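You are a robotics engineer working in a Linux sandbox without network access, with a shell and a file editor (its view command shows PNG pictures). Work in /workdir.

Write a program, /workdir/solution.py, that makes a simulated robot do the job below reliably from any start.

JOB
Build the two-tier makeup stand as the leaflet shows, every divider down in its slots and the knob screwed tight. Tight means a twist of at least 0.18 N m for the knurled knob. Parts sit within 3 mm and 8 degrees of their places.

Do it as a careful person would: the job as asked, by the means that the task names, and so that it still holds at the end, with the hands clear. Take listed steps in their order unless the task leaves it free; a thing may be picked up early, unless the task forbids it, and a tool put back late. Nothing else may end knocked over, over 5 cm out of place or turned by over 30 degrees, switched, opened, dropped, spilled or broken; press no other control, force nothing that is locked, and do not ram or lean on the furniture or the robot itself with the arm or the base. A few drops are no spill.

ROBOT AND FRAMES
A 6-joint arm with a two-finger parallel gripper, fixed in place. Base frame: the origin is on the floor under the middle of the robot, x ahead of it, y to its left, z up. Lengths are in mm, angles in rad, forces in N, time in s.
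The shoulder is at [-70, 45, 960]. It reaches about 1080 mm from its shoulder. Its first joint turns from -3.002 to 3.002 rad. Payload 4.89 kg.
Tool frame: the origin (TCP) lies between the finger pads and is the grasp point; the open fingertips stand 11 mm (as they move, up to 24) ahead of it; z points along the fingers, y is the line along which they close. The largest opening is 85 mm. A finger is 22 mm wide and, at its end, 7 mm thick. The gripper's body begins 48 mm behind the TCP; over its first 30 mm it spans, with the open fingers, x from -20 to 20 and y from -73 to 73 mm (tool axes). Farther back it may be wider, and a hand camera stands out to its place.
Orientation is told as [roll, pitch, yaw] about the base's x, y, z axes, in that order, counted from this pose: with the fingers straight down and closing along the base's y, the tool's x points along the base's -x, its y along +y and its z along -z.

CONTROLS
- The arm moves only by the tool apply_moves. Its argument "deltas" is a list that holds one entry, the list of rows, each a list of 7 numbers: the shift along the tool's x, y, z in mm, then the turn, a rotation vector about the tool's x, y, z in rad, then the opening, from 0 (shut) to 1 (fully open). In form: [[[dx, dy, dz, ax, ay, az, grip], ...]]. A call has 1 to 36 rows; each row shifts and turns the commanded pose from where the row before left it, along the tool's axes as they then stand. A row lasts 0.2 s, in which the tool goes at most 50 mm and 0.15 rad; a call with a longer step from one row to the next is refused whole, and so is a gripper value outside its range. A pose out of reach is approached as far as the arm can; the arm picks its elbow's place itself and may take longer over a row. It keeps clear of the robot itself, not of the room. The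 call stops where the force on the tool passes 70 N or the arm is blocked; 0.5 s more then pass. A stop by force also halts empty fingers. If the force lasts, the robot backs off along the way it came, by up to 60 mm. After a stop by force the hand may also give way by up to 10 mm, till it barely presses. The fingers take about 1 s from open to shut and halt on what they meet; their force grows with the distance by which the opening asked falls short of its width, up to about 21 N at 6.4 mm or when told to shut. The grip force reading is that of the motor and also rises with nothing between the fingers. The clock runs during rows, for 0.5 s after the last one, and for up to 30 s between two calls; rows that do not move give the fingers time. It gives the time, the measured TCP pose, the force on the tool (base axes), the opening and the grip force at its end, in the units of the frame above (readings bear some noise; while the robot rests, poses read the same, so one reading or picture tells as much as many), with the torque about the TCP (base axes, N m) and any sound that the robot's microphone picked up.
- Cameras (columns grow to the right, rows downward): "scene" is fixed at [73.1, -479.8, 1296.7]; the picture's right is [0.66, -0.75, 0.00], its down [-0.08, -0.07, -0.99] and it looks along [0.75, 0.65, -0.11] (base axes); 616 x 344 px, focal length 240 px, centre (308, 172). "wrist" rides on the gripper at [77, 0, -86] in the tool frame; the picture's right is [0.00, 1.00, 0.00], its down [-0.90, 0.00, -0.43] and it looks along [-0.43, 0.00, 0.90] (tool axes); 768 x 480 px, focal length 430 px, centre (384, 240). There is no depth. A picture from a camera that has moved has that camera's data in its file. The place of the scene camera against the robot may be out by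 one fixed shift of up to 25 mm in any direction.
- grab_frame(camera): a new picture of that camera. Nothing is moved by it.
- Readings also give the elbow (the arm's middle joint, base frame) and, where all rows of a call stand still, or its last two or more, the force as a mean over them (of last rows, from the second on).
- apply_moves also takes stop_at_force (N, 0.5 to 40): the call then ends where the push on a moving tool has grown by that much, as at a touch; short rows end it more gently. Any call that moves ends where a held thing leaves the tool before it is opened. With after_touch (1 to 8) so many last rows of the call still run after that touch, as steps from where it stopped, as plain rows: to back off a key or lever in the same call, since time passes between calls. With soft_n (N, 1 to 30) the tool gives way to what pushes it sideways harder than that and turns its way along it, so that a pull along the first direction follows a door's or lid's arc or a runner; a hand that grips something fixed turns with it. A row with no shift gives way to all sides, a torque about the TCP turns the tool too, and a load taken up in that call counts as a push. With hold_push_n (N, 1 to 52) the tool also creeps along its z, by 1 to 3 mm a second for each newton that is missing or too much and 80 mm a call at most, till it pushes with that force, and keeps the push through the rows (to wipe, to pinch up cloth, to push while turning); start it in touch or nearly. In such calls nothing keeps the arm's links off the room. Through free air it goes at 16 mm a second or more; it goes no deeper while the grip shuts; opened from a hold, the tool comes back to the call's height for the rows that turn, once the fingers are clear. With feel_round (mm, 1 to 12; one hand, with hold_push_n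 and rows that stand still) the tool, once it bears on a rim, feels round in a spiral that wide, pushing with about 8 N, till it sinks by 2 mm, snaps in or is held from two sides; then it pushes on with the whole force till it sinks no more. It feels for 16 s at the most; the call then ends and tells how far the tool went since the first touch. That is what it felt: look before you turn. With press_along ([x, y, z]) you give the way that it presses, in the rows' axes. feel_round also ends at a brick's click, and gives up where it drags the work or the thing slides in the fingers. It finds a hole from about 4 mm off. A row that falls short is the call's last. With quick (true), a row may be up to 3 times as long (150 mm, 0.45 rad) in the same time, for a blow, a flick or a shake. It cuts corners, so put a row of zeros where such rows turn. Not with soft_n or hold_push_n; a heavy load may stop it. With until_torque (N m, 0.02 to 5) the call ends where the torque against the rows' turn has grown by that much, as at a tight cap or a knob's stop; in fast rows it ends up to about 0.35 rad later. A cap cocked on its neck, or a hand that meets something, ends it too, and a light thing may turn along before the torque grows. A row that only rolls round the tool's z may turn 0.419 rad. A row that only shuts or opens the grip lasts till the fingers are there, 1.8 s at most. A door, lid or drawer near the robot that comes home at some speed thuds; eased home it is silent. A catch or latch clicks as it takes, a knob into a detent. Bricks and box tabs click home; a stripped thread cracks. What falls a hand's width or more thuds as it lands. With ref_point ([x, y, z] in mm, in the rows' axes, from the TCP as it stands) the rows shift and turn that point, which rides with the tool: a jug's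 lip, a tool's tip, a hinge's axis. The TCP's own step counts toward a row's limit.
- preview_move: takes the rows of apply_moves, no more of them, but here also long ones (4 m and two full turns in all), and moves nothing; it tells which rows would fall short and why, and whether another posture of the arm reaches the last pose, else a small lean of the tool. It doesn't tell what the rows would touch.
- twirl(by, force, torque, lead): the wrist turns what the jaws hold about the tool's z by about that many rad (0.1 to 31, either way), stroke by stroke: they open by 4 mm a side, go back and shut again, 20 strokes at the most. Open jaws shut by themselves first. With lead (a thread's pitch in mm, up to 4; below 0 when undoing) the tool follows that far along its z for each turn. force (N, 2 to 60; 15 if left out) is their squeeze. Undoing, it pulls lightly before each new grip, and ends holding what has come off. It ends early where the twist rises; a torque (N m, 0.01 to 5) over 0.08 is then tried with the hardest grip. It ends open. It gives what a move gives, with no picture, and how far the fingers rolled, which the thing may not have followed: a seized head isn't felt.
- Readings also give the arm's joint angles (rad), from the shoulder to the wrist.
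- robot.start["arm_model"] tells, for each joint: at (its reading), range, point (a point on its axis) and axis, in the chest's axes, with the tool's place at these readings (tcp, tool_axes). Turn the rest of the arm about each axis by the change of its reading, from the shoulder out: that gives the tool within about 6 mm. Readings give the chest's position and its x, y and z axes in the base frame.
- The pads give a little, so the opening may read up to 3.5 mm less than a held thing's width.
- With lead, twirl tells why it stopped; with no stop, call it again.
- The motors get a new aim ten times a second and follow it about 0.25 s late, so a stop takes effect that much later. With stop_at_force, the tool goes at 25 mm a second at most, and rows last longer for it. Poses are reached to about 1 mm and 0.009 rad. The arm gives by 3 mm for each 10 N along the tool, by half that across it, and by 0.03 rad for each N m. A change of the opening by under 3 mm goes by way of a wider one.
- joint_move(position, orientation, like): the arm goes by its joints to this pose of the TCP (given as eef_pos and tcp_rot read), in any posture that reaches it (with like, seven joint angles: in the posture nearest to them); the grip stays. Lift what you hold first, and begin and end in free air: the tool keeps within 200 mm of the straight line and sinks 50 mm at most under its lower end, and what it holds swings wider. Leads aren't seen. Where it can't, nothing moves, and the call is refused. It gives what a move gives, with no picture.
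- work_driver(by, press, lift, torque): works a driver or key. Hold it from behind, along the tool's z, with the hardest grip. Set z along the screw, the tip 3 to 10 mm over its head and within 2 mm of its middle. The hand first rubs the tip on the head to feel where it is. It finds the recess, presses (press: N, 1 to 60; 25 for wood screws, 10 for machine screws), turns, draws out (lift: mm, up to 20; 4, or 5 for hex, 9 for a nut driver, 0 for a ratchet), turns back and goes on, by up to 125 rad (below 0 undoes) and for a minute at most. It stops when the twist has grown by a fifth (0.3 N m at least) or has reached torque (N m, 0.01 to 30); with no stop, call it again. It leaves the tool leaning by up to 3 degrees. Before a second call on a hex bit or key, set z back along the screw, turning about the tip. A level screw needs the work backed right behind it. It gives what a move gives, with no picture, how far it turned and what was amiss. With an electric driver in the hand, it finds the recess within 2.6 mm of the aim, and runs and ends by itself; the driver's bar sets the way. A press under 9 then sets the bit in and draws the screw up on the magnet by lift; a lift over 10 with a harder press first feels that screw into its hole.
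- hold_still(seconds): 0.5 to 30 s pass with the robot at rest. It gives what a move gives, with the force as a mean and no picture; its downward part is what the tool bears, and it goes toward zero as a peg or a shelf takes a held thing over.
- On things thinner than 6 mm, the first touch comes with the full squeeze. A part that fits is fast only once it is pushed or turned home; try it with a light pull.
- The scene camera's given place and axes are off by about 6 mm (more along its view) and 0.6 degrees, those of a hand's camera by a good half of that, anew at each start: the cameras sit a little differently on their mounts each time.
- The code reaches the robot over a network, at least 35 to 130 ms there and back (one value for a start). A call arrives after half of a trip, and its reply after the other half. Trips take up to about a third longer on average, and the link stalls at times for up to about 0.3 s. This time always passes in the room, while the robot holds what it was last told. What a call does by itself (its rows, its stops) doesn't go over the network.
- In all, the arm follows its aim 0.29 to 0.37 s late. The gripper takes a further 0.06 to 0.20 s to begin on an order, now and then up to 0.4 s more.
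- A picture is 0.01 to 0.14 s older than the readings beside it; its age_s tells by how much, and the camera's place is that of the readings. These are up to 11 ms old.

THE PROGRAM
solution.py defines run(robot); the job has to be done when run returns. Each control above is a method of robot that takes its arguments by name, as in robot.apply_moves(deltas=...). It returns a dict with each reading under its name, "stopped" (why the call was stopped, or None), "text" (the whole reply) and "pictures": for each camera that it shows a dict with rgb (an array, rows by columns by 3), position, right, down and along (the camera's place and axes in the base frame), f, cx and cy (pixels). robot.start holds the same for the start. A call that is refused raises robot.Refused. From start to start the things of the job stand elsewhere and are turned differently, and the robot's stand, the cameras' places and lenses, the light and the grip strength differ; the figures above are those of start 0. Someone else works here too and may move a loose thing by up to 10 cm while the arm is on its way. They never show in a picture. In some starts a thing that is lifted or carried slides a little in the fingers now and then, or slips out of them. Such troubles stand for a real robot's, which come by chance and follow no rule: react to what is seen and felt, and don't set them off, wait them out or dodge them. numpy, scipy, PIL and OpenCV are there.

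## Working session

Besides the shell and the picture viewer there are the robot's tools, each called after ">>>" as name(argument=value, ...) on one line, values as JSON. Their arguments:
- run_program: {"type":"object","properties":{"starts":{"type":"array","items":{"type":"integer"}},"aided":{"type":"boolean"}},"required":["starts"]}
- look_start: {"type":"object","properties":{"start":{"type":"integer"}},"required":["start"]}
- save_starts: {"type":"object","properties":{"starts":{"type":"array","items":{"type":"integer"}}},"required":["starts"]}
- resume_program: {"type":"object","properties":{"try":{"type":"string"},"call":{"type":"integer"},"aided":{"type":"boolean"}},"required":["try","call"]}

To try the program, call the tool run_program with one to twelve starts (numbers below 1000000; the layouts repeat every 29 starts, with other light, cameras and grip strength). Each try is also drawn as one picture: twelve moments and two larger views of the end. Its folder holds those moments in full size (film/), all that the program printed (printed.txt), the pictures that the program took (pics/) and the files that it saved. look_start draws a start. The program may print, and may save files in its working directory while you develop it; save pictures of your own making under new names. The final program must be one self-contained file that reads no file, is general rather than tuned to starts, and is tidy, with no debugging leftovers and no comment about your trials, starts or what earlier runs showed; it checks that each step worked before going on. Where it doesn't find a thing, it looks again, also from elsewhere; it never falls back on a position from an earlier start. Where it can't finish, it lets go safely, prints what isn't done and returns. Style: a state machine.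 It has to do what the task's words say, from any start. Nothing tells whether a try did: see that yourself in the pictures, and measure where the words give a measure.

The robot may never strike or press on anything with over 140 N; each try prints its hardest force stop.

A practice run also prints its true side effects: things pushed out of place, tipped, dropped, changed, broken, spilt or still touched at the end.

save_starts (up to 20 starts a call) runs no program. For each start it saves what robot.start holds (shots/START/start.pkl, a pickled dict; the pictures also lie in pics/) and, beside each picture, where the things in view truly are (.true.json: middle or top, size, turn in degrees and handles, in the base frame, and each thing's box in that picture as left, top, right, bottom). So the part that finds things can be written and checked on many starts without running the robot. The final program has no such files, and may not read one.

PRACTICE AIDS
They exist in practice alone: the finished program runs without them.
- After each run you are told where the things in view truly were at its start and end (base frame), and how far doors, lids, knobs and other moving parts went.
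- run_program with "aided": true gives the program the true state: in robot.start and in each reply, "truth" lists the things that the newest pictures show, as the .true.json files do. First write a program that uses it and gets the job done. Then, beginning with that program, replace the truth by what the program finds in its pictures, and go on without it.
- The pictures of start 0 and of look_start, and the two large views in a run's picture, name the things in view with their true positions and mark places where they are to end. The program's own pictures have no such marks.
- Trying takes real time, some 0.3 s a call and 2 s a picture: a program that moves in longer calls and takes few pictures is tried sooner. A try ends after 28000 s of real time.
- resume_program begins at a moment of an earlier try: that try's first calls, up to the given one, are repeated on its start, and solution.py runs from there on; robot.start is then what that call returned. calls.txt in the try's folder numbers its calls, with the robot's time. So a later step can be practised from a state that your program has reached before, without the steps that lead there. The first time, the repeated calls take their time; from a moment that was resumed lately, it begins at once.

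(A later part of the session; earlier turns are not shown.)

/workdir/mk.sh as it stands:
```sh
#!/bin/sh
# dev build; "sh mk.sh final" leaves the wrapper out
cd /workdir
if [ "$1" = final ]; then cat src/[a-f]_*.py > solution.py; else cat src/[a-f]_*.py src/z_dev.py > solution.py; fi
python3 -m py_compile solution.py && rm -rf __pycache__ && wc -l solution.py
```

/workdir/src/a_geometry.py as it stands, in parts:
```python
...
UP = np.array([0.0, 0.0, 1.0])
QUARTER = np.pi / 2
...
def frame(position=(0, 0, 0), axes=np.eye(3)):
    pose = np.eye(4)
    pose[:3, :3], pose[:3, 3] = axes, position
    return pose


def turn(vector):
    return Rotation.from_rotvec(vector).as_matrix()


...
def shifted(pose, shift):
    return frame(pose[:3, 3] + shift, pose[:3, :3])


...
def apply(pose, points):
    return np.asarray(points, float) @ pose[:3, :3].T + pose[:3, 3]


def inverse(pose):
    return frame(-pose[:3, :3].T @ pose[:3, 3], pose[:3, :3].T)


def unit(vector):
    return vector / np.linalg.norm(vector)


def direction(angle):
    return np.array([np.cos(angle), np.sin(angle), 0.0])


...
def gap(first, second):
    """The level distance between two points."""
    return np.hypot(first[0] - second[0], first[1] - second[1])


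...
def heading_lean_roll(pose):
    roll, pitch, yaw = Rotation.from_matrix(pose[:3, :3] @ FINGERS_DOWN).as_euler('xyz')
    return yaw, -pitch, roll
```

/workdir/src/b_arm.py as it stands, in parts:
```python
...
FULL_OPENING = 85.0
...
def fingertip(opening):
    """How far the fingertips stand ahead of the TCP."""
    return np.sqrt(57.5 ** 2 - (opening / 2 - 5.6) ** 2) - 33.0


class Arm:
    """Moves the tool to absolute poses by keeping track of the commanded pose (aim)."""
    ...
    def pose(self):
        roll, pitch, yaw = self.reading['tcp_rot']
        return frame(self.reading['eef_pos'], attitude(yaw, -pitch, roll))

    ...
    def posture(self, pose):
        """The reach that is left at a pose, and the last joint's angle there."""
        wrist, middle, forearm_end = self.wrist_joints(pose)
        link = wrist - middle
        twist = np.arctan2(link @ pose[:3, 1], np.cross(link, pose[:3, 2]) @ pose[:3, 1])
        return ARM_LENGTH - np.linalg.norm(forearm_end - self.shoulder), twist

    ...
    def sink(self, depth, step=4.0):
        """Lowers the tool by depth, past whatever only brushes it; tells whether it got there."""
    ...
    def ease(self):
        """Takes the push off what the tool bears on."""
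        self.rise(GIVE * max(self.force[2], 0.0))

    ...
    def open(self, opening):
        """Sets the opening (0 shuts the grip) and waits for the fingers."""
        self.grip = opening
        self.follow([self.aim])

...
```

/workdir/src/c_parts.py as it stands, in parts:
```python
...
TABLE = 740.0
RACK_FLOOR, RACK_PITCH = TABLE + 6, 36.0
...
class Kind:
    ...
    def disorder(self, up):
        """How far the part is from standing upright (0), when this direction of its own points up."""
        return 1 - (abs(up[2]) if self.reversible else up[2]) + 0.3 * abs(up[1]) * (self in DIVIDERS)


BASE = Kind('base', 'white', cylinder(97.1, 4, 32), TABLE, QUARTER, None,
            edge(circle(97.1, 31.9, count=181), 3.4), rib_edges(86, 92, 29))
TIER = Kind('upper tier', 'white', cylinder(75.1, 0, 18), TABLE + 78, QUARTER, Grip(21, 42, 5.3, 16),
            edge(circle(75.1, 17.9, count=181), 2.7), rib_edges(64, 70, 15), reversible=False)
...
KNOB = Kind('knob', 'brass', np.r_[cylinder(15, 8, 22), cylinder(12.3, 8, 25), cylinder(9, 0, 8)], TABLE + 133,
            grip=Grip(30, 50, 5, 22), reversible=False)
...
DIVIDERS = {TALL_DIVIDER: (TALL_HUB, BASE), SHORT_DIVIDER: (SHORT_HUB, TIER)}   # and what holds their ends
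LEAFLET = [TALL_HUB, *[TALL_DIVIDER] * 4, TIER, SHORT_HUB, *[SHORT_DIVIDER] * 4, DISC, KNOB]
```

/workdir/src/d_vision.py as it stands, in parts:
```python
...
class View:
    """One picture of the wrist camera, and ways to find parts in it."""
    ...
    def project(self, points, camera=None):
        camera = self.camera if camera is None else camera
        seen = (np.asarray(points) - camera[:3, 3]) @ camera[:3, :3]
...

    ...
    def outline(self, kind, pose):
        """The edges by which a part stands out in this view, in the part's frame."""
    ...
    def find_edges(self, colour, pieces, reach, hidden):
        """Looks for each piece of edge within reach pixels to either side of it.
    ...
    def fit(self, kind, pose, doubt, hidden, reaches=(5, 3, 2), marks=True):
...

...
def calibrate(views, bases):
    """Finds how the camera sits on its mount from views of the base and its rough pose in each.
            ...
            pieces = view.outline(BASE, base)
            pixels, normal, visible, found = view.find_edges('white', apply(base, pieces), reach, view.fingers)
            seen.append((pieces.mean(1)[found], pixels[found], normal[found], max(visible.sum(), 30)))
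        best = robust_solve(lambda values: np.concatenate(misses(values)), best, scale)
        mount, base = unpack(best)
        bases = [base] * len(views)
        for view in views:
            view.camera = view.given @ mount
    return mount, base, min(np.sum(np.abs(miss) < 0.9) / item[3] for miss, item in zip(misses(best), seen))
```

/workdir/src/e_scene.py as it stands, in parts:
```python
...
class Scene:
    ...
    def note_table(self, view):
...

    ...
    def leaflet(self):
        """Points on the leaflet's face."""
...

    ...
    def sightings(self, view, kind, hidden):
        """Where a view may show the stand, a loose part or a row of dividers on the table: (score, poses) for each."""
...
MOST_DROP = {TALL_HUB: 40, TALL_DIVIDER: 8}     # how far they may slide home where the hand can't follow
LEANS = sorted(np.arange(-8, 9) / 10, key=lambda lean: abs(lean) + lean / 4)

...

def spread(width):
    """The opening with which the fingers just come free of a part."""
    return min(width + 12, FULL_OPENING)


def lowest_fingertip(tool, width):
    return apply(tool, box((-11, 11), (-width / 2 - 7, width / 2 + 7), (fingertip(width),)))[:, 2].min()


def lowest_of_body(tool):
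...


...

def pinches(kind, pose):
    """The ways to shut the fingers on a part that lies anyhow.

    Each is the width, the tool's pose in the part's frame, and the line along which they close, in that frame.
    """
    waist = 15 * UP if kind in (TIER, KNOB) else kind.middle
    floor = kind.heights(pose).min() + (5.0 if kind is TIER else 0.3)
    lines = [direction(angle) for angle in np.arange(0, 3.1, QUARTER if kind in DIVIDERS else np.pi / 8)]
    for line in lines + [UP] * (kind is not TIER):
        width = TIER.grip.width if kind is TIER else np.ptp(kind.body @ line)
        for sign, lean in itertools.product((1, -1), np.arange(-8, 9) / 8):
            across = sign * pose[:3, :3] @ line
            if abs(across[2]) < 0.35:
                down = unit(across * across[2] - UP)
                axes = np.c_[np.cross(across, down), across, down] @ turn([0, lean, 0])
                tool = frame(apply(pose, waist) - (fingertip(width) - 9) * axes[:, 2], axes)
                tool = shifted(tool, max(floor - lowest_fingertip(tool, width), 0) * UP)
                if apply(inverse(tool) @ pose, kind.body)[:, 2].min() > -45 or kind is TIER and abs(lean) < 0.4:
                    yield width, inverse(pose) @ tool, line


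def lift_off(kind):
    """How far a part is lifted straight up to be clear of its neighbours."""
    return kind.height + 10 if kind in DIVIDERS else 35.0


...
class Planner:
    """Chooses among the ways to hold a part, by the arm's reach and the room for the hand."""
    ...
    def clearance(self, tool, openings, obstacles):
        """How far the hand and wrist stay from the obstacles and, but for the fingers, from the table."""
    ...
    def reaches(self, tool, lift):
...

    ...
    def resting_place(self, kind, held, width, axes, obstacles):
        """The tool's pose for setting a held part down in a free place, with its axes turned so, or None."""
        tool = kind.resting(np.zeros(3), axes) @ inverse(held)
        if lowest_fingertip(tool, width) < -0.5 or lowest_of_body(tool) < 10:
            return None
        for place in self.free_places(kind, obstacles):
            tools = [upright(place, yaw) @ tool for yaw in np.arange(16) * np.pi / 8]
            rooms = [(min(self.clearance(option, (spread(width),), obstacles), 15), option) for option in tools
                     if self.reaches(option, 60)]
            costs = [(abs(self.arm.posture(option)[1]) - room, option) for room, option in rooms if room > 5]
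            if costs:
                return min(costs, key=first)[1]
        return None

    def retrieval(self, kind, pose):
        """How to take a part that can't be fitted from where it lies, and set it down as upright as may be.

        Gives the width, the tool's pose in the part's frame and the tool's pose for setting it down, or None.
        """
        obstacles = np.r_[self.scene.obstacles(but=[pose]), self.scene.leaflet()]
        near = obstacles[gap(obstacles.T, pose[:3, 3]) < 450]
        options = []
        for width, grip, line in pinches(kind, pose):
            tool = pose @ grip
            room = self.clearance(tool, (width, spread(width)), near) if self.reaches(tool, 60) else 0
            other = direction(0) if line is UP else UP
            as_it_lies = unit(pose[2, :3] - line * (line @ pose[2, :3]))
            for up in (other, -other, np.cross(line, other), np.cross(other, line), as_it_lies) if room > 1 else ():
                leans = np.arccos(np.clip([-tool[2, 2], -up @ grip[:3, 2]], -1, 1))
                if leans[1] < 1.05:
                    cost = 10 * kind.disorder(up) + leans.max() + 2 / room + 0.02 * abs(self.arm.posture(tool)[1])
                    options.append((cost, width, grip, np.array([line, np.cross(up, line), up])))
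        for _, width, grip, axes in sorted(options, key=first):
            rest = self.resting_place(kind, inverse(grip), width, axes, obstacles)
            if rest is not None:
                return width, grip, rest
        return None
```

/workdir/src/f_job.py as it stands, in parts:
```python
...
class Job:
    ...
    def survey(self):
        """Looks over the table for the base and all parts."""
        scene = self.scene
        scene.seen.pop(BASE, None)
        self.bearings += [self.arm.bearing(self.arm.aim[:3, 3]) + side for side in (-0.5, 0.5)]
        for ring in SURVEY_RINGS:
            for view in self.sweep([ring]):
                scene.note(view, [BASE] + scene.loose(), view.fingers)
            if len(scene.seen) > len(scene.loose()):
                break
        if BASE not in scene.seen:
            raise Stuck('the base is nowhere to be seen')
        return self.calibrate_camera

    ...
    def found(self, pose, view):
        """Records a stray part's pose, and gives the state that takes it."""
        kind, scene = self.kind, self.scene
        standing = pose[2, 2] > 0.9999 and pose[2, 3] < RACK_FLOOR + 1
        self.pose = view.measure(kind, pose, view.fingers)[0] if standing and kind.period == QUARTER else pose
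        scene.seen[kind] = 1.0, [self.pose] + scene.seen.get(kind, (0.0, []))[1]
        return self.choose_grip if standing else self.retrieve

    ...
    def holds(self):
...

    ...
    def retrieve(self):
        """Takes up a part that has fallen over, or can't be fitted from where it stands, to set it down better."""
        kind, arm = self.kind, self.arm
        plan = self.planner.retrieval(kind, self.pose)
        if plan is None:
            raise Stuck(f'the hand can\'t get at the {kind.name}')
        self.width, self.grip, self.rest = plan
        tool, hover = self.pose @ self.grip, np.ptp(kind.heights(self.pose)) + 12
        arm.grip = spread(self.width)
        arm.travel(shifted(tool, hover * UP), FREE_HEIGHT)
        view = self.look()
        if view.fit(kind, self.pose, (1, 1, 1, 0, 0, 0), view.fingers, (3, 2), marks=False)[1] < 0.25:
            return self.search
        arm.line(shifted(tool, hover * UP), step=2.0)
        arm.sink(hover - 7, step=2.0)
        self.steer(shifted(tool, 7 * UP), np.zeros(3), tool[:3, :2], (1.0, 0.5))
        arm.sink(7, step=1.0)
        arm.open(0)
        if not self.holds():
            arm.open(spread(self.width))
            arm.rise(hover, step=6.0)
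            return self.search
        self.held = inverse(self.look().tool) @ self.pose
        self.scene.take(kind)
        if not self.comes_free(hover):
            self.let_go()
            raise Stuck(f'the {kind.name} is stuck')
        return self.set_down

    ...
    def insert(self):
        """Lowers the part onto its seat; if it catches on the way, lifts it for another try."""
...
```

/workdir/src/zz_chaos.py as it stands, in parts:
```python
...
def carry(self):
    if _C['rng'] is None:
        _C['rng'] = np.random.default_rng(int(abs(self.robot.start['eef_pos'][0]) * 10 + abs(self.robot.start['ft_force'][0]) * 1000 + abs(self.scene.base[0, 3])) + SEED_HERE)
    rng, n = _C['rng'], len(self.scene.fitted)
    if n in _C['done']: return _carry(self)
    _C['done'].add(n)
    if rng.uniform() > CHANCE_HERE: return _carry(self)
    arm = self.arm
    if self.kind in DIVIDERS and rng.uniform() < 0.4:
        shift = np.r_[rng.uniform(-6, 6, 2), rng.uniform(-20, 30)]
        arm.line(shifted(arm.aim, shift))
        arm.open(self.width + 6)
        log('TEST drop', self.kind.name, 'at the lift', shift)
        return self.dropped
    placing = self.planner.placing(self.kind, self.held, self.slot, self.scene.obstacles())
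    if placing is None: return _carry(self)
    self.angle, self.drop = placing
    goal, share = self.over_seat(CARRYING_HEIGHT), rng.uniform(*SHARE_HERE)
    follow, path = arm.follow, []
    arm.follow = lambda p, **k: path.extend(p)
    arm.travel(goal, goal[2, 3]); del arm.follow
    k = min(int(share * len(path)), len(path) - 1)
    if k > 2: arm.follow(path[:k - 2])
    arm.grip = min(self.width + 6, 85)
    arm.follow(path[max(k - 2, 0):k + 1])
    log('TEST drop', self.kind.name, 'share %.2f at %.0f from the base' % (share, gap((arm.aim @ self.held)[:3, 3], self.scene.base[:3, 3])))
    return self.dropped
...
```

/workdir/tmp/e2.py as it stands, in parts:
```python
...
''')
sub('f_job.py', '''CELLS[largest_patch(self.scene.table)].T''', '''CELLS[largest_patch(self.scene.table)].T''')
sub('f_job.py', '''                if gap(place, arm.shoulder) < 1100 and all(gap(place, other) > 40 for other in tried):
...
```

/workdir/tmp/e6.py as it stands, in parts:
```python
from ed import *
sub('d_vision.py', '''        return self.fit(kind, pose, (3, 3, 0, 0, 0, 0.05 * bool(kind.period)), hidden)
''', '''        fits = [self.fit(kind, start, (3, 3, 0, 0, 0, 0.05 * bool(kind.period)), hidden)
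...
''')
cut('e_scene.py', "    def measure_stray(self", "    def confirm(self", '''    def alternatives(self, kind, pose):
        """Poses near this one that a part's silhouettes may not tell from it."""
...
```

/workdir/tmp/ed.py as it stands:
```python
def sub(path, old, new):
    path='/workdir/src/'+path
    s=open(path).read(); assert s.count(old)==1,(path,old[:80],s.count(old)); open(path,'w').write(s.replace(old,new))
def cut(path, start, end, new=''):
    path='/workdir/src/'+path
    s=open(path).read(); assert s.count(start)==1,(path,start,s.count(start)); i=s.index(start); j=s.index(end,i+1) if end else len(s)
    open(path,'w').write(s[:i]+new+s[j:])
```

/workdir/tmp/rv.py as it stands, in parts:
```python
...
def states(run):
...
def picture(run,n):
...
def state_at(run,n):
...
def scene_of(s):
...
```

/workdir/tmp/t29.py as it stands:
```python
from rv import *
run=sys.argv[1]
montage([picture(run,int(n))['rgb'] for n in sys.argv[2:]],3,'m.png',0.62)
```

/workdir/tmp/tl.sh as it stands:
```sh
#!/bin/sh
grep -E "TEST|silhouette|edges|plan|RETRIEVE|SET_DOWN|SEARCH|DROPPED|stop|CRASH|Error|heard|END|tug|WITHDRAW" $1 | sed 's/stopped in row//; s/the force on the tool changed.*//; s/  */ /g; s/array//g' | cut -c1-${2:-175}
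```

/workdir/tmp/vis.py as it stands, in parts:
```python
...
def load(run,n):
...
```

```bash
cd /workdir/tmp && cat > t37.py <<'E'
from rv import *
from scipy.optimize import least_squares
def test(run,first_pic):
    views=[];bases=[]
    s=state_at(run,first_pic); sc=scene_of(s); ages=[]
    for n in range(first_pic,first_pic+6):
        p=picture(run,n); v=View(p,np.eye(4),85.0); sc.note_table(v); ages.append(p['age_s'])
        rough=max(sc.sightings(v,BASE,v.fingers),key=first)[1][0]
        bases.append(v.fit(BASE,rough,(8,8,8,0.02,0.02,0),v.fingers,(12,6,3),marks=False)[0]); views.append(v)
    seen=[]
    for v,b in zip(views,bases):
        pieces=v.outline(BASE,b); pix,normal,vis,found=v.find_edges('white',apply(b,pieces),2,v.fingers)
        seen.append((pieces.mean(1)[found],pix[found],normal[found]))
    mount,base,share=calibrate(views,bases); f0=views[0].focal
    print(run,'share %.2f'%share,mount[:3,3],ages)
    for name,free in (('plain',[]),('focal',[8]),('bias',[9]),('z',[10]),('k1',[11]),('all',[8,9,10,11])):
        idx=list(range(8))+free
        def ms(x):
            y=np.zeros(12); y[idx]=x; m=frame(y[:3],turn(y[3:6]/1000)); b=shifted(base,np.r_[y[6:8],y[10]]); out=[]
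            for v,(pt,pix,nr) in zip(views,seen):
                v.focal=f0*(1+y[8]/100); q=v.project(apply(b,pt),v.given@m)-v.middle; q=q*(1+y[11]/100*(q**2).sum(1,keepdims=True)/f0**2)+v.middle
                out.append(((q-pix)*nr).sum(1)+y[9])
            return out
        r=least_squares(lambda x:np.concatenate(ms(x)),np.zeros(len(idx)),loss='soft_l1',f_scale=0.5)
        print('  %-6s'%name,np.array([np.sqrt(np.mean(np.minimum(m**2,4))) for m in ms(r.x)]),np.round(r.x,1))
for run in ['024_start44','024_start43','023_start41','019_start24','023_start29']:
    S=[s for s in states(run) if s['state']=='calibrate_camera'][-1]
    try: test(run,S['pics']+1)
    except Exception as e: print(run,repr(e))
E
python3 t37.py
```

```text
024_start44 share 0.46 [-1.15 -3.07 -1.97] [0.048, 0.052, 0.05, 0.053, 0.03, 0.027]
  plain  [0.8  0.33 0.2  0.42 0.6  0.64] [-1.3 -2.7 -2.   3.9  1.9 -2.6 -0.   0.1]
  focal  [0.61 0.34 0.16 0.59 0.58 0.66] [-1.4 -2.6 -2.5  4.   2.  -2.3 -0.   0.1  0.2]
  bias   [0.71 0.33 0.14 0.45 0.6  0.65] [-1.4 -2.9 -2.4  3.   2.2 -2.8 -0.1  0.1  0.3]
  z      [0.54 0.26 0.36 0.24 0.68 0.6 ] [-1.6 -1.2 -5.   3.9  3.2 -2.9 -0.1  0.   3.5]
  k1     [0.68 0.34 0.16 0.54 0.59 0.66] [-1.3 -2.7 -2.1  3.9  2.  -2.5 -0.   0.1  0.2]
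  all    [0.29 0.26 0.17 0.27 0.62 0.62] [-1.8 -0.6 -8.7  3.6  3.6 -2.7 -0.1 -0.   1.3  0.3  4.4 -1.6]
024_start43 share 0.92 [ 1.35 -0.06 -8.93] [0.028, 0.039, 0.036, 0.03, 0.044, 0.048]
  plain  [0.39 0.31 0.34 0.51 0.45 0.51] [ 1.2  0.1 -8.8 -2.5 -1.4 -4.7 -0.  -0. ]
  focal  [0.51 0.33 0.3  0.4  0.45 0.5 ] [ 1.2  0.2 -9.5 -2.4 -1.4 -4.6  0.  -0.   0.2]
  bias   [0.41 0.3  0.36 0.46 0.44 0.51] [ 1.2  0.3 -8.5 -1.7 -1.5 -4.6 -0.  -0.  -0.3]
  z      [0.28 0.3  0.3  0.14 0.44 0.52] [ 1.5 -1.3 -6.  -2.5 -2.6 -4.6  0.1  0.  -3.3]
  k1     [0.48 0.33 0.31 0.44 0.45 0.5 ] [ 1.2  0.1 -9.  -2.5 -1.4 -4.7 -0.  -0.   0.3]
  all    [0.26 0.29 0.32 0.12 0.43 0.52] [ 1.6 -1.5 -6.5 -3.  -2.7 -4.6  0.1  0.   0.4  0.3 -3.9 -0.9]
023_start41 share 0.83 [-1.98 -0.68  1.97] [0.043, 0.036, 0.043, 0.033, 0.032, 0.027]
  plain  [0.44 0.44 0.51 0.24 0.42 0.42] [-1.9 -0.6  2.  -0.1 -2.2 -6.7 -0.  -0. ]
  focal  [0.29 0.47 0.23 0.28 0.35 0.43] [-1.8 -0.6  0.9 -0.2 -2.7 -6.5 -0.  -0.   0.4]
  bias   [0.37 0.46 0.39 0.24 0.41 0.42] [-1.9 -0.9  1.5 -1.4 -2.2 -6.6 -0.   0.   0.4]
  z      [0.46 0.44 0.49 0.24 0.42 0.42] [-1.9 -0.9  2.5 -0.1 -2.3 -6.7 -0.  -0.  -0.5]
  k1     [0.3  0.48 0.21 0.29 0.35 0.44] [-1.8 -0.7  1.7 -0.3 -2.7 -6.5 -0.  -0.   0.7]
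  all    [0.23 0.47 0.18 0.25 0.34 0.43] [-1.9 -0.  -1.5 -1.  -2.5 -6.6 -0.  -0.   0.9  0.4  1.3 -0.9]
019_start24 share 0.71 [-0.63  0.54  2.24] [0.124, 0.127, 0.112, 0.132, 0.135, 0.113]
  plain  [0.56 0.25 0.24 0.46 0.46 0.3 ] [-0.7  0.8  2.3  3.7 -3.2 -2.2 -0.   0. ]
  focal  [0.47 0.24 0.2  0.54 0.45 0.3 ] [-0.7  0.8  1.9  3.8 -3.2 -2.   0.   0.   0.1]
  bias   [0.57 0.25 0.24 0.45 0.46 0.3 ] [-0.7  0.8  2.3  3.8 -3.2 -2.2 -0.   0.  -0. ]
  z      [0.53 0.25 0.26 0.44 0.46 0.3 ] [-0.8  1.3  1.1  3.7 -2.9 -2.2 -0.   0.   1.3]
  k1     [0.51 0.25 0.21 0.51 0.45 0.3 ] [-0.7  0.8  2.2  3.7 -3.2 -2.1 -0.   0.   0.2]
  all    [0.42 0.24 0.22 0.47 0.45 0.3 ] [-0.8  2.3 -1.7  4.2 -2.8 -2.1 -0.   0.   0.7 -0.1  3.  -0.8]
023_start29 share 0.87 [0.11 0.18 2.14] [0.039, 0.028, 0.037, 0.023, 0.031, 0.024]
  plain  [0.31 0.49 0.22 0.29 0.55 0.49] [ 0.1  0.3  2.1 -1.  -3.8  1.4 -0.1  0. ]
  focal  [0.35 0.52 0.14 0.25 0.53 0.47] [ 0.1  0.3  2.6 -1.1 -3.7  1.5 -0.1  0.  -0.2]
  bias   [0.3  0.48 0.21 0.29 0.56 0.5 ] [ 0.1  0.3  2.  -1.3 -3.8  1.3 -0.1  0.   0.1]
  z      [0.31 0.48 0.15 0.21 0.56 0.47] [-0.   1.4 -0.1 -1.  -3.4  1.3 -0.1  0.   2.5]
  k1     [0.35 0.52 0.15 0.26 0.53 0.47] [ 0.1  0.3  2.3 -1.  -3.7  1.5 -0.1  0.  -0.3]
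  all    [0.31 0.49 0.13 0.21 0.54 0.46] [-0.   1.  -0.1 -1.6 -3.4  1.3 -0.1  0.   0.3  0.3  1.6 -0.8]
```

```bash
cd /workdir && python3 - <<'E'
import sys; sys.path.insert(0,'tmp')
from ed import *
sub('d_vision.py', "np.abs(miss) < 0.9) / item[3]", "np.abs(miss) < 1.8) / item[3]")
E
win() { awk -v a=$2 -v b=$3 '$1+0>=a && $1+0<=b' runs/$1/log.txt | grep -vE "fit base|fit upper|see " | sed 's/stopped in row//; s/the force on the tool changed.*//; s/  */ /g; s/array//g' | cut -c1-165; }
win 024_start43 300 345 | tail -22; echo; win 024_start43 736 775
```

```text
 300.7 p50 edges 1 tall divider mid[460.7 642.7 784.4] up[0.00 -0.00 1.00] low 754.2 err(-1.3 0.7 -1.6 y-0.5 t0) share 0.92 dz 1.8
 300.7 #161 p50 LOCATE tall divider w85.3 F [ 0.3 0. -0.3]
 304.6 p51 fit tall divider [337.4 927.4 746.0 y11.3] share 0.76 d [ 0.29 -0.55 0. ] 0.3 err(-0.6 -0.6 -0.0 y0.3 t0)
 304.6 p51 fit tall divider [336.8 931.5 746.4 y11.2] share 0.43 d [-0.07 2.39 0.28] 0.1 err(-0.5 -0.0 0.1 y0.2 t0)
 304.6 p51 fit tall divider [338.8 927.8 746.0 y11.0] share 0.21 d [ 1.48 1.08 -0.09] -0.0 err(0.2 3.4 -0.2 y0.0 t0)
 304.6 #163 p51 CHOOSE_GRIP tall divider w85.3 F [-0.4 -0.4 0.2]
 304.6 grip lean -0.60 slot 3
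 304.6 #163 p51 GRASP tall divider w85.3 F [-0.4 -0.4 0.2]
 311.1 p52 fit tall divider [337.2 927.9 746.0 y11.1] share 0.98 d [-0.17 0.49 0. ] -0.2 err(-0.8 -0.1 -0.0 y0.1 t0)
 314.6 p53 fit tall divider [337.4 927.9 746.0 y11.1] share 0.97 d [0.13 0.01 0. ] 0.1 err(-0.6 -0.1 -0.0 y0.1 t0)
 317.3 held [ 0.37 -0.02 0.04] [-0. -0. 0.]
 317.3 #171 p54 LIFT tall divider w4.0 under 746.1 F [-0.13 -0.16 0.04]
 319.8 #172 stop [326.5, 926.1, 864.0] [-0.8, 0.7, -0.9] 9: the held thing left the tool; the commande
 319.8 #172 p54 DROPPED tall divider w0.1 under 798.8 F [-0.8 0.7 -0.9]
 319.8 #172 p54 SEARCH tall divider w0.1 F [-0.8 0.7 -0.9]
 340.7 p58 silhouette [341.4 937.44] mid[337.7 925.2 776.1] up[0.00 -0.13 0.99] low 746.0 err(-0.3 0.2 0.1 y-0.5 t7)
 340.7 p58 edges 3 tall divider mid[337.9 925.1 776.3] up[-0.00 -0.12 0.99] low 746.3 err(-0.1 0.1 0.3 y-0.1 t7) STRAY
 340.7 #180 p58 RETRIEVE tall divider w85.1 F [-0.2 0.2 0.1]
 340.7 plan ('width 82', ([ 1.76, 0.37, -0. ]), ([0.79, 0.25, 0. ]), 'mid[328.0 568.0 770.0] up[0.00 0.00 1.00] low 740.0 err(-134.0 -74.0 -16.0 y-75.0 t0)')

 736.2 p123 silhouette [473.21 472.72] mid[472.6 471.6 760.6] up[-0.02 -0.01 1.00] low 740.0 err(-0.4 -0.4 0.6 y-0.2 t0)
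 736.2 p123 edges 3 short divider mid[472.6 471.7 760.0] up[0.00 -0.00 1.00] low 740.0 err(-0.4 -0.3 -0.0 y-0.2 t0) STRAY
 736.2 #402 p123 CHOOSE_GRIP short divider w84.8 F [-0.8 -0.2 -0.3]
 736.2 grip lean -0.00 slot 1
 736.2 #402 p123 GRASP short divider w84.8 F [-0.8 -0.2 -0.3]
 746.1 p124 fit short divider [472.9 471.8 740.0 y-45.3] share 1.00 d [ 0.27 0.13 -0. ] -0.1 err(-0.1 -0.2 -0.0 y-0.3 t0)
 749.6 p125 fit short divider [472.8 471.9 740.0 y-45.2] share 1.00 d [-0.03 0.12 -0. ] 0.1 err(-0.2 -0.1 -0.0 y-0.2 t0)
 752.4 held [ 0.9 0.05 -0.2 ] [-0. -0. 0.]
 752.4 #410 p126 LIFT short divider w4.0 under 740.1 F [-0.18 0.17 -0.01]
 754.6 #411 p126 CARRY short divider w4.0 under 790.1 F [ 0.3 -0.5 0.2]
 757.6 #412 stop [481.6, 526.0, 944.8] [-0.9, -0.8, -0.5] 13: the held thing left the tool; the command
 757.6 #412 heard: thud
 757.6 #412 p126 ALIGN short divider w0.0 under 902.6 F [-0.9 -0.8 -0.5]
 757.6 #412 p126 DROPPED short divider w0.0 under 902.6 F [-0.9 -0.8 -0.5]
 757.6 #412 p126 SEARCH short divider w0.0 F [-0.9 -0.8 -0.5]
 773.5 p130 silhouette [481.17 500.11] mid[487.2 506.2 742.8] up[-0.00 1.00 -0.04] low 740.0 err(-0.8 0.2 0.8 y-0.6 t90)
 773.5 p130 edges 3 short divider mid[487.4 505.7 742.0] up[0.00 -1.00 0.00] low 740.0 err(-0.6 -0.3 0.0 y-0.7 t90) STRAY
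 773.5 #420 p130 RETRIEVE short divider w85.2 F [0.1 0.2 0.4]
 773.5 plan ('width 60', ([-2.16, -0.87, -0. ]), ([0.79, 0.7 , 0. ]), 'mid[472.0 472.0 760.0] up[-0.00 -0.00 1.00] low 740.0 err(-16.0 -34.0 18.0 y-12.0 t90)')
```

```bash
cd /workdir; win() { awk -v a=$2 -v b=$3 '$1+0>=a && $1+0<=b' runs/$1/log.txt | grep -vE "fit base|fit upper|see " | sed 's/stopped in row//; s/the force on the tool changed.*//; s/  */ /g; s/array//g' | cut -c1-175; }
win 024_start38 234 272; echo; win 024_start42 241 294; cd tmp; python3 t29.py 024_start38 45 47 50 52 53 54
```

```text
 234.1 p46 silhouette [435.05 735.01] mid[436.2 736.2 760.0] up[0.03 1.00 0.03] low 756.0 err(0.2 0.2 0.0 y-0.4 t90)
 234.1 p46 edges 3 tall divider mid[435.8 735.9 760.9] up[0.00 1.00 0.01] low 758.6 err(-0.2 -0.1 0.9 y-0.5 t90) STRAY
 234.1 #134 p46 RETRIEVE tall divider w85.3 F [-0.3 -0.2 -0.2]
 234.1 plan ('width 82', ([ 2.12, 0.75, -0. ]), ([-0. , -0.81, -0. ]), 'mid[640.0 400.0 770.0] up[0.00 -0.00 1.00] low 740.0 err(-59.0 -206.0 -16.0 y-78.0 t0)')
 240.8 p47 fit tall divider [419.7 762.3 760.0 y31.5] share 0.95 d [-0.5 0.82 -0.6 ] 0.0 err(-0.7 0.7 0.3 y-0.5 t90)
 254.1 #147 p50 SEARCH tall divider w84.6 F [0.5 0.1 0.6]
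 271.6 p54 silhouette [446.06 748.91] mid[446.6 749.7 759.6] up[0.02 1.00 -0.02] low 756.0 err(0.6 -0.3 -0.4 y1.0 t90)
 271.6 p54 edges 3 tall divider mid[446.1 748.8 760.5] up[0.01 -1.00 0.03] low 757.3 err(0.1 -1.2 0.5 y1.0 t90) STRAY
 271.6 #155 p54 RETRIEVE tall divider w84.6 F [ 0.6 0. -1. ]
 271.6 plan None

 241.1 p42 silhouette [269.12 629.74] mid[270.2 631.6 760.3] up[0.02 1.00 -0.06] low 756.0 err(0.2 0.6 0.3 y0.1 t90)
 241.1 p42 edges 3 tall divider mid[269.7 631.0 760.9] up[-0.01 -1.00 0.02] low 758.0 err(-0.3 0.0 0.9 y-0.1 t90) STRAY
 241.1 #137 p42 RETRIEVE tall divider w85.2 F [0.2 0.4 0.6]
 241.1 plan ('width 82', ([2.78, 0.75, 0.01]), ([ 0.39, -0.84, 0. ]), 'mid[520.0 352.0 770.0] up[-0.00 -0.00 -1.00] low 740.0 err(-28.0 -229.0 -16.0 y78.5 t0)')
 246.9 p43 fit tall divider [299.4 620.1 759.8 y69.9] share 0.53 d [ 1.5 -0.58 -0.47] 0.0 err(1.2 -0.6 0.4 y-0.1 t90)
 256.1 #146 p45 SET_DOWN tall divider w81.6 under 777.9 F [ 0.7 -0.5 0. ]
 265.1 p46 held err(0.5 0.5 0.8 y-0.5 t1) tool-aim [-0.33 0.17 -1.21] [ 3.22 -0.36 2.42]
 272.0 #152 stop [532.7, 356.7, 773.4] [0.8, -0.2, 0.6] 10: 
 273.6 feel 4.5 False aim z 771.9 [-0.28 -0.36 5.87] [0.01, 0.1, 0.0]
 277.3 #156 p46 SEARCH tall divider w85.2 F [-0.2 -0.4 0.8]
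 294.0 p50 silhouette [537.3 356.66] mid[545.7 362.9 742.7] up[-0.01 1.00 0.01] low 740.0 err(-0.3 0.9 0.7 y-0.1 t90)
 294.0 p50 edges 3 tall divider mid[545.4 363.0 742.0] up[0.00 1.00 0.00] low 740.0 err(-0.6 1.0 0.0 y-0.1 t90) STRAY
 294.0 #164 p50 RETRIEVE tall divider w85.2 F [-0.6 0.1 -0.5]
 294.0 plan ('width 82', ([ 0.4 , -0.87, -0. ]), ([ 0.39, 0.7 , -0. ]), 'mid[520.0 352.0 770.0] up[0.00 -0.00 -1.00] low 740.0 err(-26.0 -10.0 28.0 y-0.5 t90)')
```

```bash
cd /workdir && python3 - <<'E'
import sys; sys.path.insert(0,'tmp')
from ed import *
cut('e_scene.py', "def spread(width):", "def lowest_fingertip", '''def spread(width, margin=12.0):
    """The opening with which the fingers just come free of a part."""
    return min(width + margin, FULL_OPENING)


''')
cut('e_scene.py', "def pinches(kind, pose):", "def lift_off", '''def pinches(kind, pose, floor, share):
    """The ways to shut the fingers on a part that lies anyhow, with the fingertips over a floor.

    They hold it at this share of the way from its waist to the top of its sides. Each way is the width,
    the tool's pose in the part's frame, and the line along which the fingers close, in that frame.
    """
    waist = 15 * UP if kind in (TIER, KNOB) else kind.middle
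    lines = [direction(angle) for angle in np.arange(0, 3.1, QUARTER if kind in DIVIDERS else np.pi / 8)]
    for line in lines + [UP] * (kind is not TIER):
        width = TIER.grip.width if kind is TIER else np.ptp(kind.body @ line)
        sides = kind.body[np.abs((kind.body - kind.middle) @ line) > width / 2 - 0.5] - waist
        sides -= np.outer(sides @ line, line)
        heights = sides @ pose[2, :3]
        place = apply(pose, waist + share * sides[heights > heights.max() - 3].mean(0))
        for sign, lean in itertools.product((1, -1), np.arange(-8, 9) / 8):
            across = sign * pose[:3, :3] @ line
            if abs(across[2]) < 0.35:
                down = unit(across * across[2] - UP)
                axes = np.c_[np.cross(across, down), across, down] @ turn([0, lean, 0])
                tool = frame(place - (fingertip(width) - 9 + 4 * share) * axes[:, 2], axes)
                tool = shifted(tool, max(floor - lowest_fingertip(tool, width), 0) * UP)
                if apply(inverse(tool) @ pose, kind.body)[:, 2].min() > -45 or kind is TIER and abs(lean) < 0.4:
                    yield width, inverse(pose) @ tool, line


''')
sub('e_scene.py', """        if lowest_fingertip(tool, width) < -0.5 or lowest_of_body(tool) < 10:
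            return None
""", """        fall = max(-lowest_fingertip(tool, width), 0)
        tool = shifted(tool, fall * UP)
        if fall > (12 if kind.disorder(axes[2]) > 1.1 else 0.5) or lowest_of_body(tool) < 10:
            return None
""")
cut('e_scene.py', "    def retrieval(self, kind, pose):", None, '''    def free_pinches(self, kind, pose, obstacles):
        """The pinches for which the hand has room: (cost, width, the tool's pose in the part's frame, line)."""
        lowest, way = kind.heights(pose).min(), gap(obstacles.T, apply(pose, kind.middle))
        near, support = way < 450, (way < kind.radius + 45) & (obstacles[:, 2] < lowest + 1.5)
        if kind is TIER:
            depths = [(lowest + 5, 0.0, near)]
        else:
            depths = [(lowest + 0.3, share, near & ~support) for share in (0.0, 0.4, 0.7)]
            if lowest > TABLE + 3 and gap(pose[:3, 3], self.scene.base[:3, 3]) > BASE.radius + kind.radius:
                depths.insert(0, (TABLE + 0.3, 0.0, near))      # the fingertips may reach past what it lies on
        for rank, (floor, share, counted) in enumerate(depths):
            for width, grip, line in pinches(kind, pose, floor, share):
                tool = pose @ grip
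                if self.reaches(tool, 60):
                    room = self.clearance(tool, (width, spread(width, PINCH_MARGIN)), obstacles[counted])
                    if room > 1:
                        yield rank + 2 / room + 0.02 * abs(self.arm.posture(tool)[1]), width, grip, line

    def retrieval(self, kind, pose):
        """How to take a part that can't be fitted from where it lies, and set it down as upright as may be.

        Gives the width, the tool's pose in the part's frame and the tool's pose for setting it down, or None.
        """
        obstacles = np.r_[self.scene.obstacles(but=[pose]), self.scene.leaflet()]
        options = []
        for cost, width, grip, line in self.free_pinches(kind, pose, obstacles):
            other = direction(0) if line is UP else UP
            as_it_lies = unit(pose[2, :3] - line * (line @ pose[2, :3]))
            for up in (other, -other, np.cross(line, other), np.cross(other, line), as_it_lies):
                leans = np.arccos(np.clip([-pose[2, :3] @ grip[:3, 2], -up @ grip[:3, 2]], -1, 1))
                if leans[1] < 1.05:
                    axes = np.array([line, np.cross(up, line), up])
                    options.append((cost + 10 * kind.disorder(up) + leans.max(), width, grip, axes))
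        for _, width, grip, axes in sorted(options, key=first):
            rest = self.resting_place(kind, inverse(grip), width, axes, obstacles)
            if rest is not None:
                return width, grip, rest
        return None
''')
sub('e_scene.py', "LEANS = sorted(", "PINCH_MARGIN = 8.0      # by which the fingers are wider than a fallen part on their way to it\nLEANS = sorted(")
sub('f_job.py', "        arm.grip = spread(self.width)\n", "        arm.grip = spread(self.width, PINCH_MARGIN)\n")
sub('f_job.py', """        arm.sink(7, step=1.0)
        arm.open(0)
        if not self.holds():
            arm.open(spread(self.width))
""", """        if not arm.sink(7, step=1.0):
            arm.ease()
        arm.open(0)
        if not self.holds():
            arm.open(spread(self.width, PINCH_MARGIN))
""")
E
cd tmp; cat > t38.py <<'E'
from rv import *
class R: start=pickle.load(open(glob.glob('/workdir/shots/*/start.pkl')[0],'rb'))
def PP(kind,p): return 'mid%s up%s low %.0f'%(np.round(apply(p,kind.middle)),np.round(p[2,:3],2),kind.heights(p).min())
for arg in sys.argv[1:]:
    run,_,which=arg.partition(':')
    S=[s for s in states(run) if s['state']=='retrieve']
    for s in (S if which=='all' else [S[int(which or -1)]]):
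        sc=scene_of(s); arm=Arm(R); pl=Planner(arm,sc)
        kind=LEAFLET[len(sc.fitted)]; pose=s['own']['pose']
        sc.seen[kind]=(1.0,[pose]+sc.seen[kind][1][1:])
        t=time.time(); r=pl.retrieval(kind,pose)
        print(run[4:],kind.name,PP(kind,pose),'->',r and ('w%.0f'%r[0],np.round(heading_lean_roll(pose@r[1]),2).tolist(),'tip %.1f'%(lowest_fingertip(pose@r[1],r[0])-kind.heights(pose).min()),'rest lean %.2f'%heading_lean_roll(r[2])[1],np.round((r[2]@inverse(r[1]))[2,:3],1).tolist()),'%.1fs'%(time.time()-t))
E
python3 t38.py 023_start47 024_start38:all 024_start47 024_start43 024_start36 024_start42:all
```

```text
start47 tall divider mid[444. 722. 753.] up[ 0.   -0.93  0.37] low 740 -> ('w82', [2.49, -0.62, -0.0], 'tip 5.3', 'rest lean 0.57', [0.0, -0.0, 1.0]) 0.3s
start38 tall divider mid[436. 736. 761.] up[0.   1.   0.01] low 759 -> ('w82', [-1.02, -0.87, 0.0], 'tip -11.9', 'rest lean 0.69', [0.0, 0.0, 1.0]) 0.4s
start38 tall divider mid[446. 749. 761.] up[ 0.01 -1.    0.03] low 757 -> ('w82', [-1.0, -0.87, 0.01], 'tip 0.3', 'rest lean 0.73', [0.0, -0.0, -1.0]) 0.4s
start47 short hub mid[520. 454. 837.] up[0. 0. 1.] low 822 -> ('w38', [0.02, 0.37, -0.0], 'tip 10.1', 'rest lean 0.38', [0.0, 0.0, 1.0]) 2.2s
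start43 knob mid[463. 695. 835.] up[-0.  0.  1.] low 822 -> None 3.8s
start36 short divider mid[410. 608. 833.] up[-0.17 -0.97  0.18] low 822 -> ('w60', [1.9, -0.61, 0.21], 'tip 0.3', 'rest lean 0.77', [-0.0, 0.0, 1.0]) 0.6s
start42 tall divider mid[270. 631. 761.] up[-0.01 -1.    0.02] low 758 -> ('w82', [2.79, 0.62, 0.01], 'tip -11.1', 'rest lean -0.97', [-0.0, -0.0, -1.0]) 0.4s
start42 tall divider mid[545. 363. 742.] up[0. 1. 0.] low 740 -> ('w82', [0.4, -0.87, -0.0], 'tip 0.3', 'rest lean 0.70', [0.0, -0.0, -1.0]) 0.3s
start42 short divider mid[554. 548. 842.] up[ 0. -0.  1.] low 822 -> ('w4', [1.77, -0.0, -0.0], 'tip 11.0', 'rest lean -0.00', [0.0, -0.0, 1.0]) 0.6s
```

```bash
cd /workdir && python3 - <<'E'
import sys; sys.path.insert(0,'tmp')
from ed import *
sub('e_scene.py', "for share in (0.0, 0.4, 0.7)]", "for share in (0.0, 0.45, 0.9)]")
sub('f_job.py', """        standing = pose[2, 2] > 0.9999 and pose[2, 3] < RACK_FLOOR + 1
""", """        in_rack = kind in DIVIDERS and pose[2, 3] > RACK_FLOOR - 1.5 and abs(pose[2, 0]) < 0.03
        standing = pose[2, 2] > (0.985 if in_rack else 0.9999) and pose[2, 3] < RACK_FLOOR + 1
""")
E
win() { awk -v a=$2 -v b=$3 '$1+0>=a && $1+0<=b' runs/$1/log.txt | grep -vE "fit base|see " | sed 's/stopped in row//; s/the force on the tool changed.*//; s/  */ /g; s/array//g' | cut -c1-165; }
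win 024_start36 635 813 | head -50; for d in runs/024_start4[678]; do echo "== $d"; grep -E "TEST|STRAY|plan |GAVE|FINISH|CRASH|WITHDRAW|left the tool" $d/log.txt | sed 's/  */ /g; s/array//g; s/edges 3//; s/err(.*) STRAY//' | cut -c1-125 | sed "s/'mid.*//" ; done; cd tmp; python3 t38.py 023_start47 024_start47 024_start43
```

```text
 635.4 p111 silhouette [589.08 514.98] mid[590.1 535.2 751.7] up[0.02 0.03 1.00] low 740.0 err(-0.9 14.2 -14.3 y-34.0 t14)
 635.4 p111 edges 3 upper tier mid[589.6 535.9 749.0] up[-0.00 0.00 1.00] low 740.0 err(-1.4 14.9 -17.0 y-44.4 t14) STRAY
 635.4 p111 fit upper tier [592.9 539.4 740.0 y1.6] share 0.35 d [3.31 3.54 0. ] 0.0 err(1.9 18.4 -17.0 y-44.4 t14)
 635.4 p111 fit upper tier [592.4 539.8 740.0 y35.2] share 0.31 d [-0.53 0.38 0. ] -0.5 err(1.4 18.8 -17.0 y-10.8 t14)
 635.4 #349 p111 CHOOSE_GRIP upper tier w85.2 F [-0.4 0.3 1.2]
 635.4 grip lean -0.00 slot 0
 635.4 #349 p111 GRASP upper tier w85.2 F [-0.4 0.3 1.2]
 643.0 p112 fit upper tier [591.7 540.0 740.0 y34.3] share 0.25 d [-0.73 0.23 0. ] -0.9 err(0.7 19.0 -17.0 y-11.7 t14)
 644.7 #352 p112 LOCATE upper tier w41.8 F [-0.2 -0.9 -0.4]
 644.7 #352 p112 SEARCH upper tier w41.8 F [-0.2 -0.9 -0.4]
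 660.9 p116 silhouette [592.25 522.41] mid[589.4 533.2 753.6] up[0.00 0.06 1.00] low 740.0 err(-1.6 12.2 -12.4 y-37.5 t14)
 660.9 p116 edges 3 upper tier mid[590.6 535.4 749.0] up[-0.00 0.00 1.00] low 740.0 err(-0.4 14.4 -17.0 y-7.2 t14) STRAY
 660.9 p116 fit upper tier [594.5 537.4 740.0 y-51.2] share 0.28 d [3.88 1.94 0. ] 0.0 err(3.5 16.4 -17.0 y-7.2 t14)
 660.9 p116 fit upper tier [595.5 537.5 740.0 y-52.6] share 0.31 d [1.04 0.15 0. ] 0.4 err(4.5 16.5 -17.0 y-8.6 t14)
 660.9 #360 p116 CHOOSE_GRIP upper tier w84.9 F [0.4 0.1 0.5]
 660.9 grip lean -0.00 slot 0
 660.9 #360 p116 GRASP upper tier w84.9 F [0.4 0.1 0.5]
 669.5 p117 fit upper tier [596.0 537.8 740.0 y-52.5] share 0.23 d [0.53 0.27 0. ] 0.0 err(5.0 16.8 -17.0 y-8.5 t14)
 671.2 #363 p117 LOCATE upper tier w42.9 F [0.1 0.2 0.1]
 671.2 #363 p117 SEARCH upper tier w42.9 F [0.1 0.2 0.1]
 686.8 p121 silhouette [592.27 522.96] mid[590.3 534.8 751.6] up[0.02 0.03 1.00] low 740.0 err(-0.7 13.8 -14.4 y-39.5 t14)
 686.8 p121 edges 3 upper tier mid STRAY
 707.3 p124 silhouette [829.3 678.7] mid[932.1 689.7 893.5] up[-0.22 0.87 0.44] low 822.0 err(341.1 168.7 127.5 y-16.9 t14)
 707.3 p124 edges 3 upper tier mid STRAY
 727.5 p127 silhouette [457.07 912.8 ] mid[536.4 876.5 853.1] up[-0.84 -0.21 0.50] low 783.6 err(-54.6 355.5 87.1 y-41.2 t14)
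 727.5 p127 edges 3 upper tier mid STRAY
 750.6 p131 silhouette [689.48 719.36] mid[682.8 774.2 865.7] up[-0.03 -0.48 -0.88] low 822.0 err(91.8 253.2 99.7 y-13.5 t14)
 750.6 p131 edges 3 upper tier mid STRAY
 770.9 p134 silhouette [543.6 813.31] mid[601.7 819.8 884.4] up[-0.71 0.25 0.66] low 822.0 err(10.7 298.8 118.4 y28.2 t14)
 770.9 p134 edges 3 upper tier mid STRAY
 792.1 p137 silhouette [534.82 876.04] mid[587.4 823.3 871.4] up[0.33 -0.83 0.45] low 800.2 err(-3.6 302.3 105.4 y-12.8 t14)
 792.1 p137 edges 3 upper tier mid STRAY
 812.6 p141 silhouette [530.76 401.77] mid[591.1 522.4 766.8] up[-0.22 -0.09 0.97] low 740.0 err(0.1 1.4 0.8 y-2.1 t14)
 812.6 p141 edges 3 upper tier mid[591.0 521.0 766.6] up[-0.00 0.24 0.97] low 740.2 err(-0.0 -0.0 0.6 y11.8 t14) STRAY
 812.6 #412 p141 RETRIEVE upper tier w84.8 F [-0.4 0. -0.4]
 812.6 plan ('width 21', ([-0.56, -0.12, -0. ]), ([0.39, 0.11, 0. ]), 'mid[664.0 304.0 749.0] up[0.00 -0.00 1.00] low 740.0 err(73.0 -217.0 -17.0 y-23.5 t14)')
== runs/024_start46
 279.0 TEST drop tall divider share 0.51 at 201 from the base
 294.3 p51  tall divider mid[372.6 746.5 742.0] up[0.00 1.00 0.00] low 740.0 
 294.3 plan ('width 82', ([-0.1 , -0.87, 0. ]), ([0.39, 0.7 , 0. ]), 
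 349.0 p59  tall divider mid[541.3 413.4 742.0] up[0.00 1.00 0.00] low 740.0 
 349.0 plan ('width 82', ([ 0.39, -0.87, -0. ]), ([ 0.39, 0.7 , -0. ]), 
 403.7 p68  tall divider mid[570.7 422.8 770.0] up[0.00 -0.00 1.00] low 740.0 
 417.8 #236 stop [569.6, 423.5, 860.9] [-0.4, -0.6, -0.9] stopped in row 9: the held thing left the tool; the commande
 435.2 p75  tall divider mid[570.0 421.9 770.0] up[0.00 -0.00 1.00] low 740.0 
 466.3 #266 p82 WITHDRAW tall divider w3.9 under 816.5 F [ 0.59 -1.16 3.76]
 733.2 TEST drop short divider at the lift [-1.73 0.58 13.57]
 748.9 p134  short divider mid[740.3 413.3 766.0] up[-0.00 -0.00 1.00] low 746.0 
 871.2 TEST drop top disc share 0.60 at 116 from the base
 886.4 p157  top disc mid[390.9 501.6 744.5] up[0.00 0.00 1.00] low 740.0 
1148.5 #592 p171 FINISH w84.9 F [ 0. -0.2 -0.2]
== runs/024_start47
 108.7 TEST drop tall divider share 0.52 at 173 from the base
 123.8 p27  tall divider mid[457.3 676.9 742.0] up[0.00 -1.00 0.00] low 740.0 
 123.8 plan ('width 60', ([ 0.86, 0.62, -0. ]), ([ 1.96, -0.95, -0. ]), 
 148.6 #79 stop [224.6, 682.6, 858.3] [-0.3, 0.3, -1.2] stopped in row 31: the held thing left the tool; the command
 165.4 p34  tall divider mid[188.7 573.6 742.0] up[0.00 -1.00 0.00] low 740.0 
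 165.4 plan ('width 82', ([ 0.3 , -0.87, -0. ]), ([ 1.18, 0.7 , -0. ]), 
 220.7 p42  tall divider mid[231.6 666.6 770.0] up[0.00 0.00 1.00] low 740.0 
 468.9 TEST drop upper tier share 0.47 at 165 from the base
 485.2 p79  upper tier mid[630.1 312.3 749.0] up[0.00 0.00 1.00] low 740.0 
 502.5 #272 stop [618.2, 315.5, 958.0] [0.0, -0.3, -1.0] stopped in row 8: the held thing left the tool; the commande
 517.9 p86  upper tier mid[627.8 316.2 749.0] up[0.00 0.00 1.00] low 740.0 
 549.9 p93  upper tier mid[627.7 316.4 749.0] up[-0.00 0.00 1.00] low 740.0 
 621.5 TEST drop short hub share 0.99 at 0 from the base
 654.6 p116  short hub mid[520.2 454.1 837.0] up[0.00 0.00 1.00] low 822.0 
 654.6 plan None
 658.9 GAVE UP the hand can't get at the short hub
== runs/024_start48
 58.7 TEST drop tall hub share 0.64 at 120 from the base
 73.1 p18  tall hub mid[62.0 754.9 759.0] up[0.00 1.00 0.00] low 740.0 
 73.1 plan ('width 38', ([ 2.75, -0.75, 0. ]), ([0.39, 0.82, 0. ]), 
 130.1 p27  tall hub mid[499.0 447.4 771.0] up[0.00 0.00 1.00] low 740.0 
 937.2 #492 p137 FINISH w85.2 F [-0.2 -0.3 -0.1]
start47 tall divider mid[444. 722. 753.] up[ 0.   -0.93  0.37] low 740 -> ('w82', [2.49, -0.62, -0.0], 'tip 6.0', 'rest lean 0.57', [0.0, -0.0, 1.0]) 0.3s
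start47 short hub mid[520. 454. 837.] up[0. 0. 1.] low 822 -> ('w38', [0.02, 0.37, -0.0], 'tip 11.0', 'rest lean 0.38', [0.0, 0.0, 1.0]) 2.7s
start43 knob mid[463. 695. 835.] up[-0.  0.  1.] low 822 -> ('w30', [0.22, -0.0, -0.0], 'tip 15.9', 'rest lean -0.00', [0.0, 0.0, 1.0]) 4.7s
```

```bash
cd /workdir && sh mk.sh final && python3 - <<'E'
import re,ast,collections
s=open('solution.py').read(); t=ast.parse(s)
names=collections.Counter(re.findall(r'[A-Za-z_]\w*',s))
defs=[n.name for n in ast.walk(t) if isinstance(n,(ast.FunctionDef,ast.ClassDef))]+[x.id for n in t.body if isinstance(n,ast.Assign) for x in ast.walk(n.targets[0]) if isinstance(x,ast.Name)]+[a.asname or a.name for n in t.body if isinstance(n,(ast.Import,ast.ImportFrom)) for a in n.names]
print('used once',[d for d in defs if names[d]<2])
for f in ast.walk(t):
    if isinstance(f,ast.FunctionDef):
        st={x.id for x in ast.walk(f) if isinstance(x,ast.Name) and isinstance(x.ctx,ast.Store)}|{a.arg for a in f.args.args}
        ld={x.id for x in ast.walk(f) if isinstance(x,ast.Name) and isinstance(x.ctx,ast.Load)}
        if st-ld-{'_','self'}: print(f.name,st-ld-{'_','self'})
print([i+1 for i,l in enumerate(s.split('\n')) if len(l)>120])
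E
sh mk.sh
```

```text
1720 solution.py
used once []
[]
1808 solution.py
```

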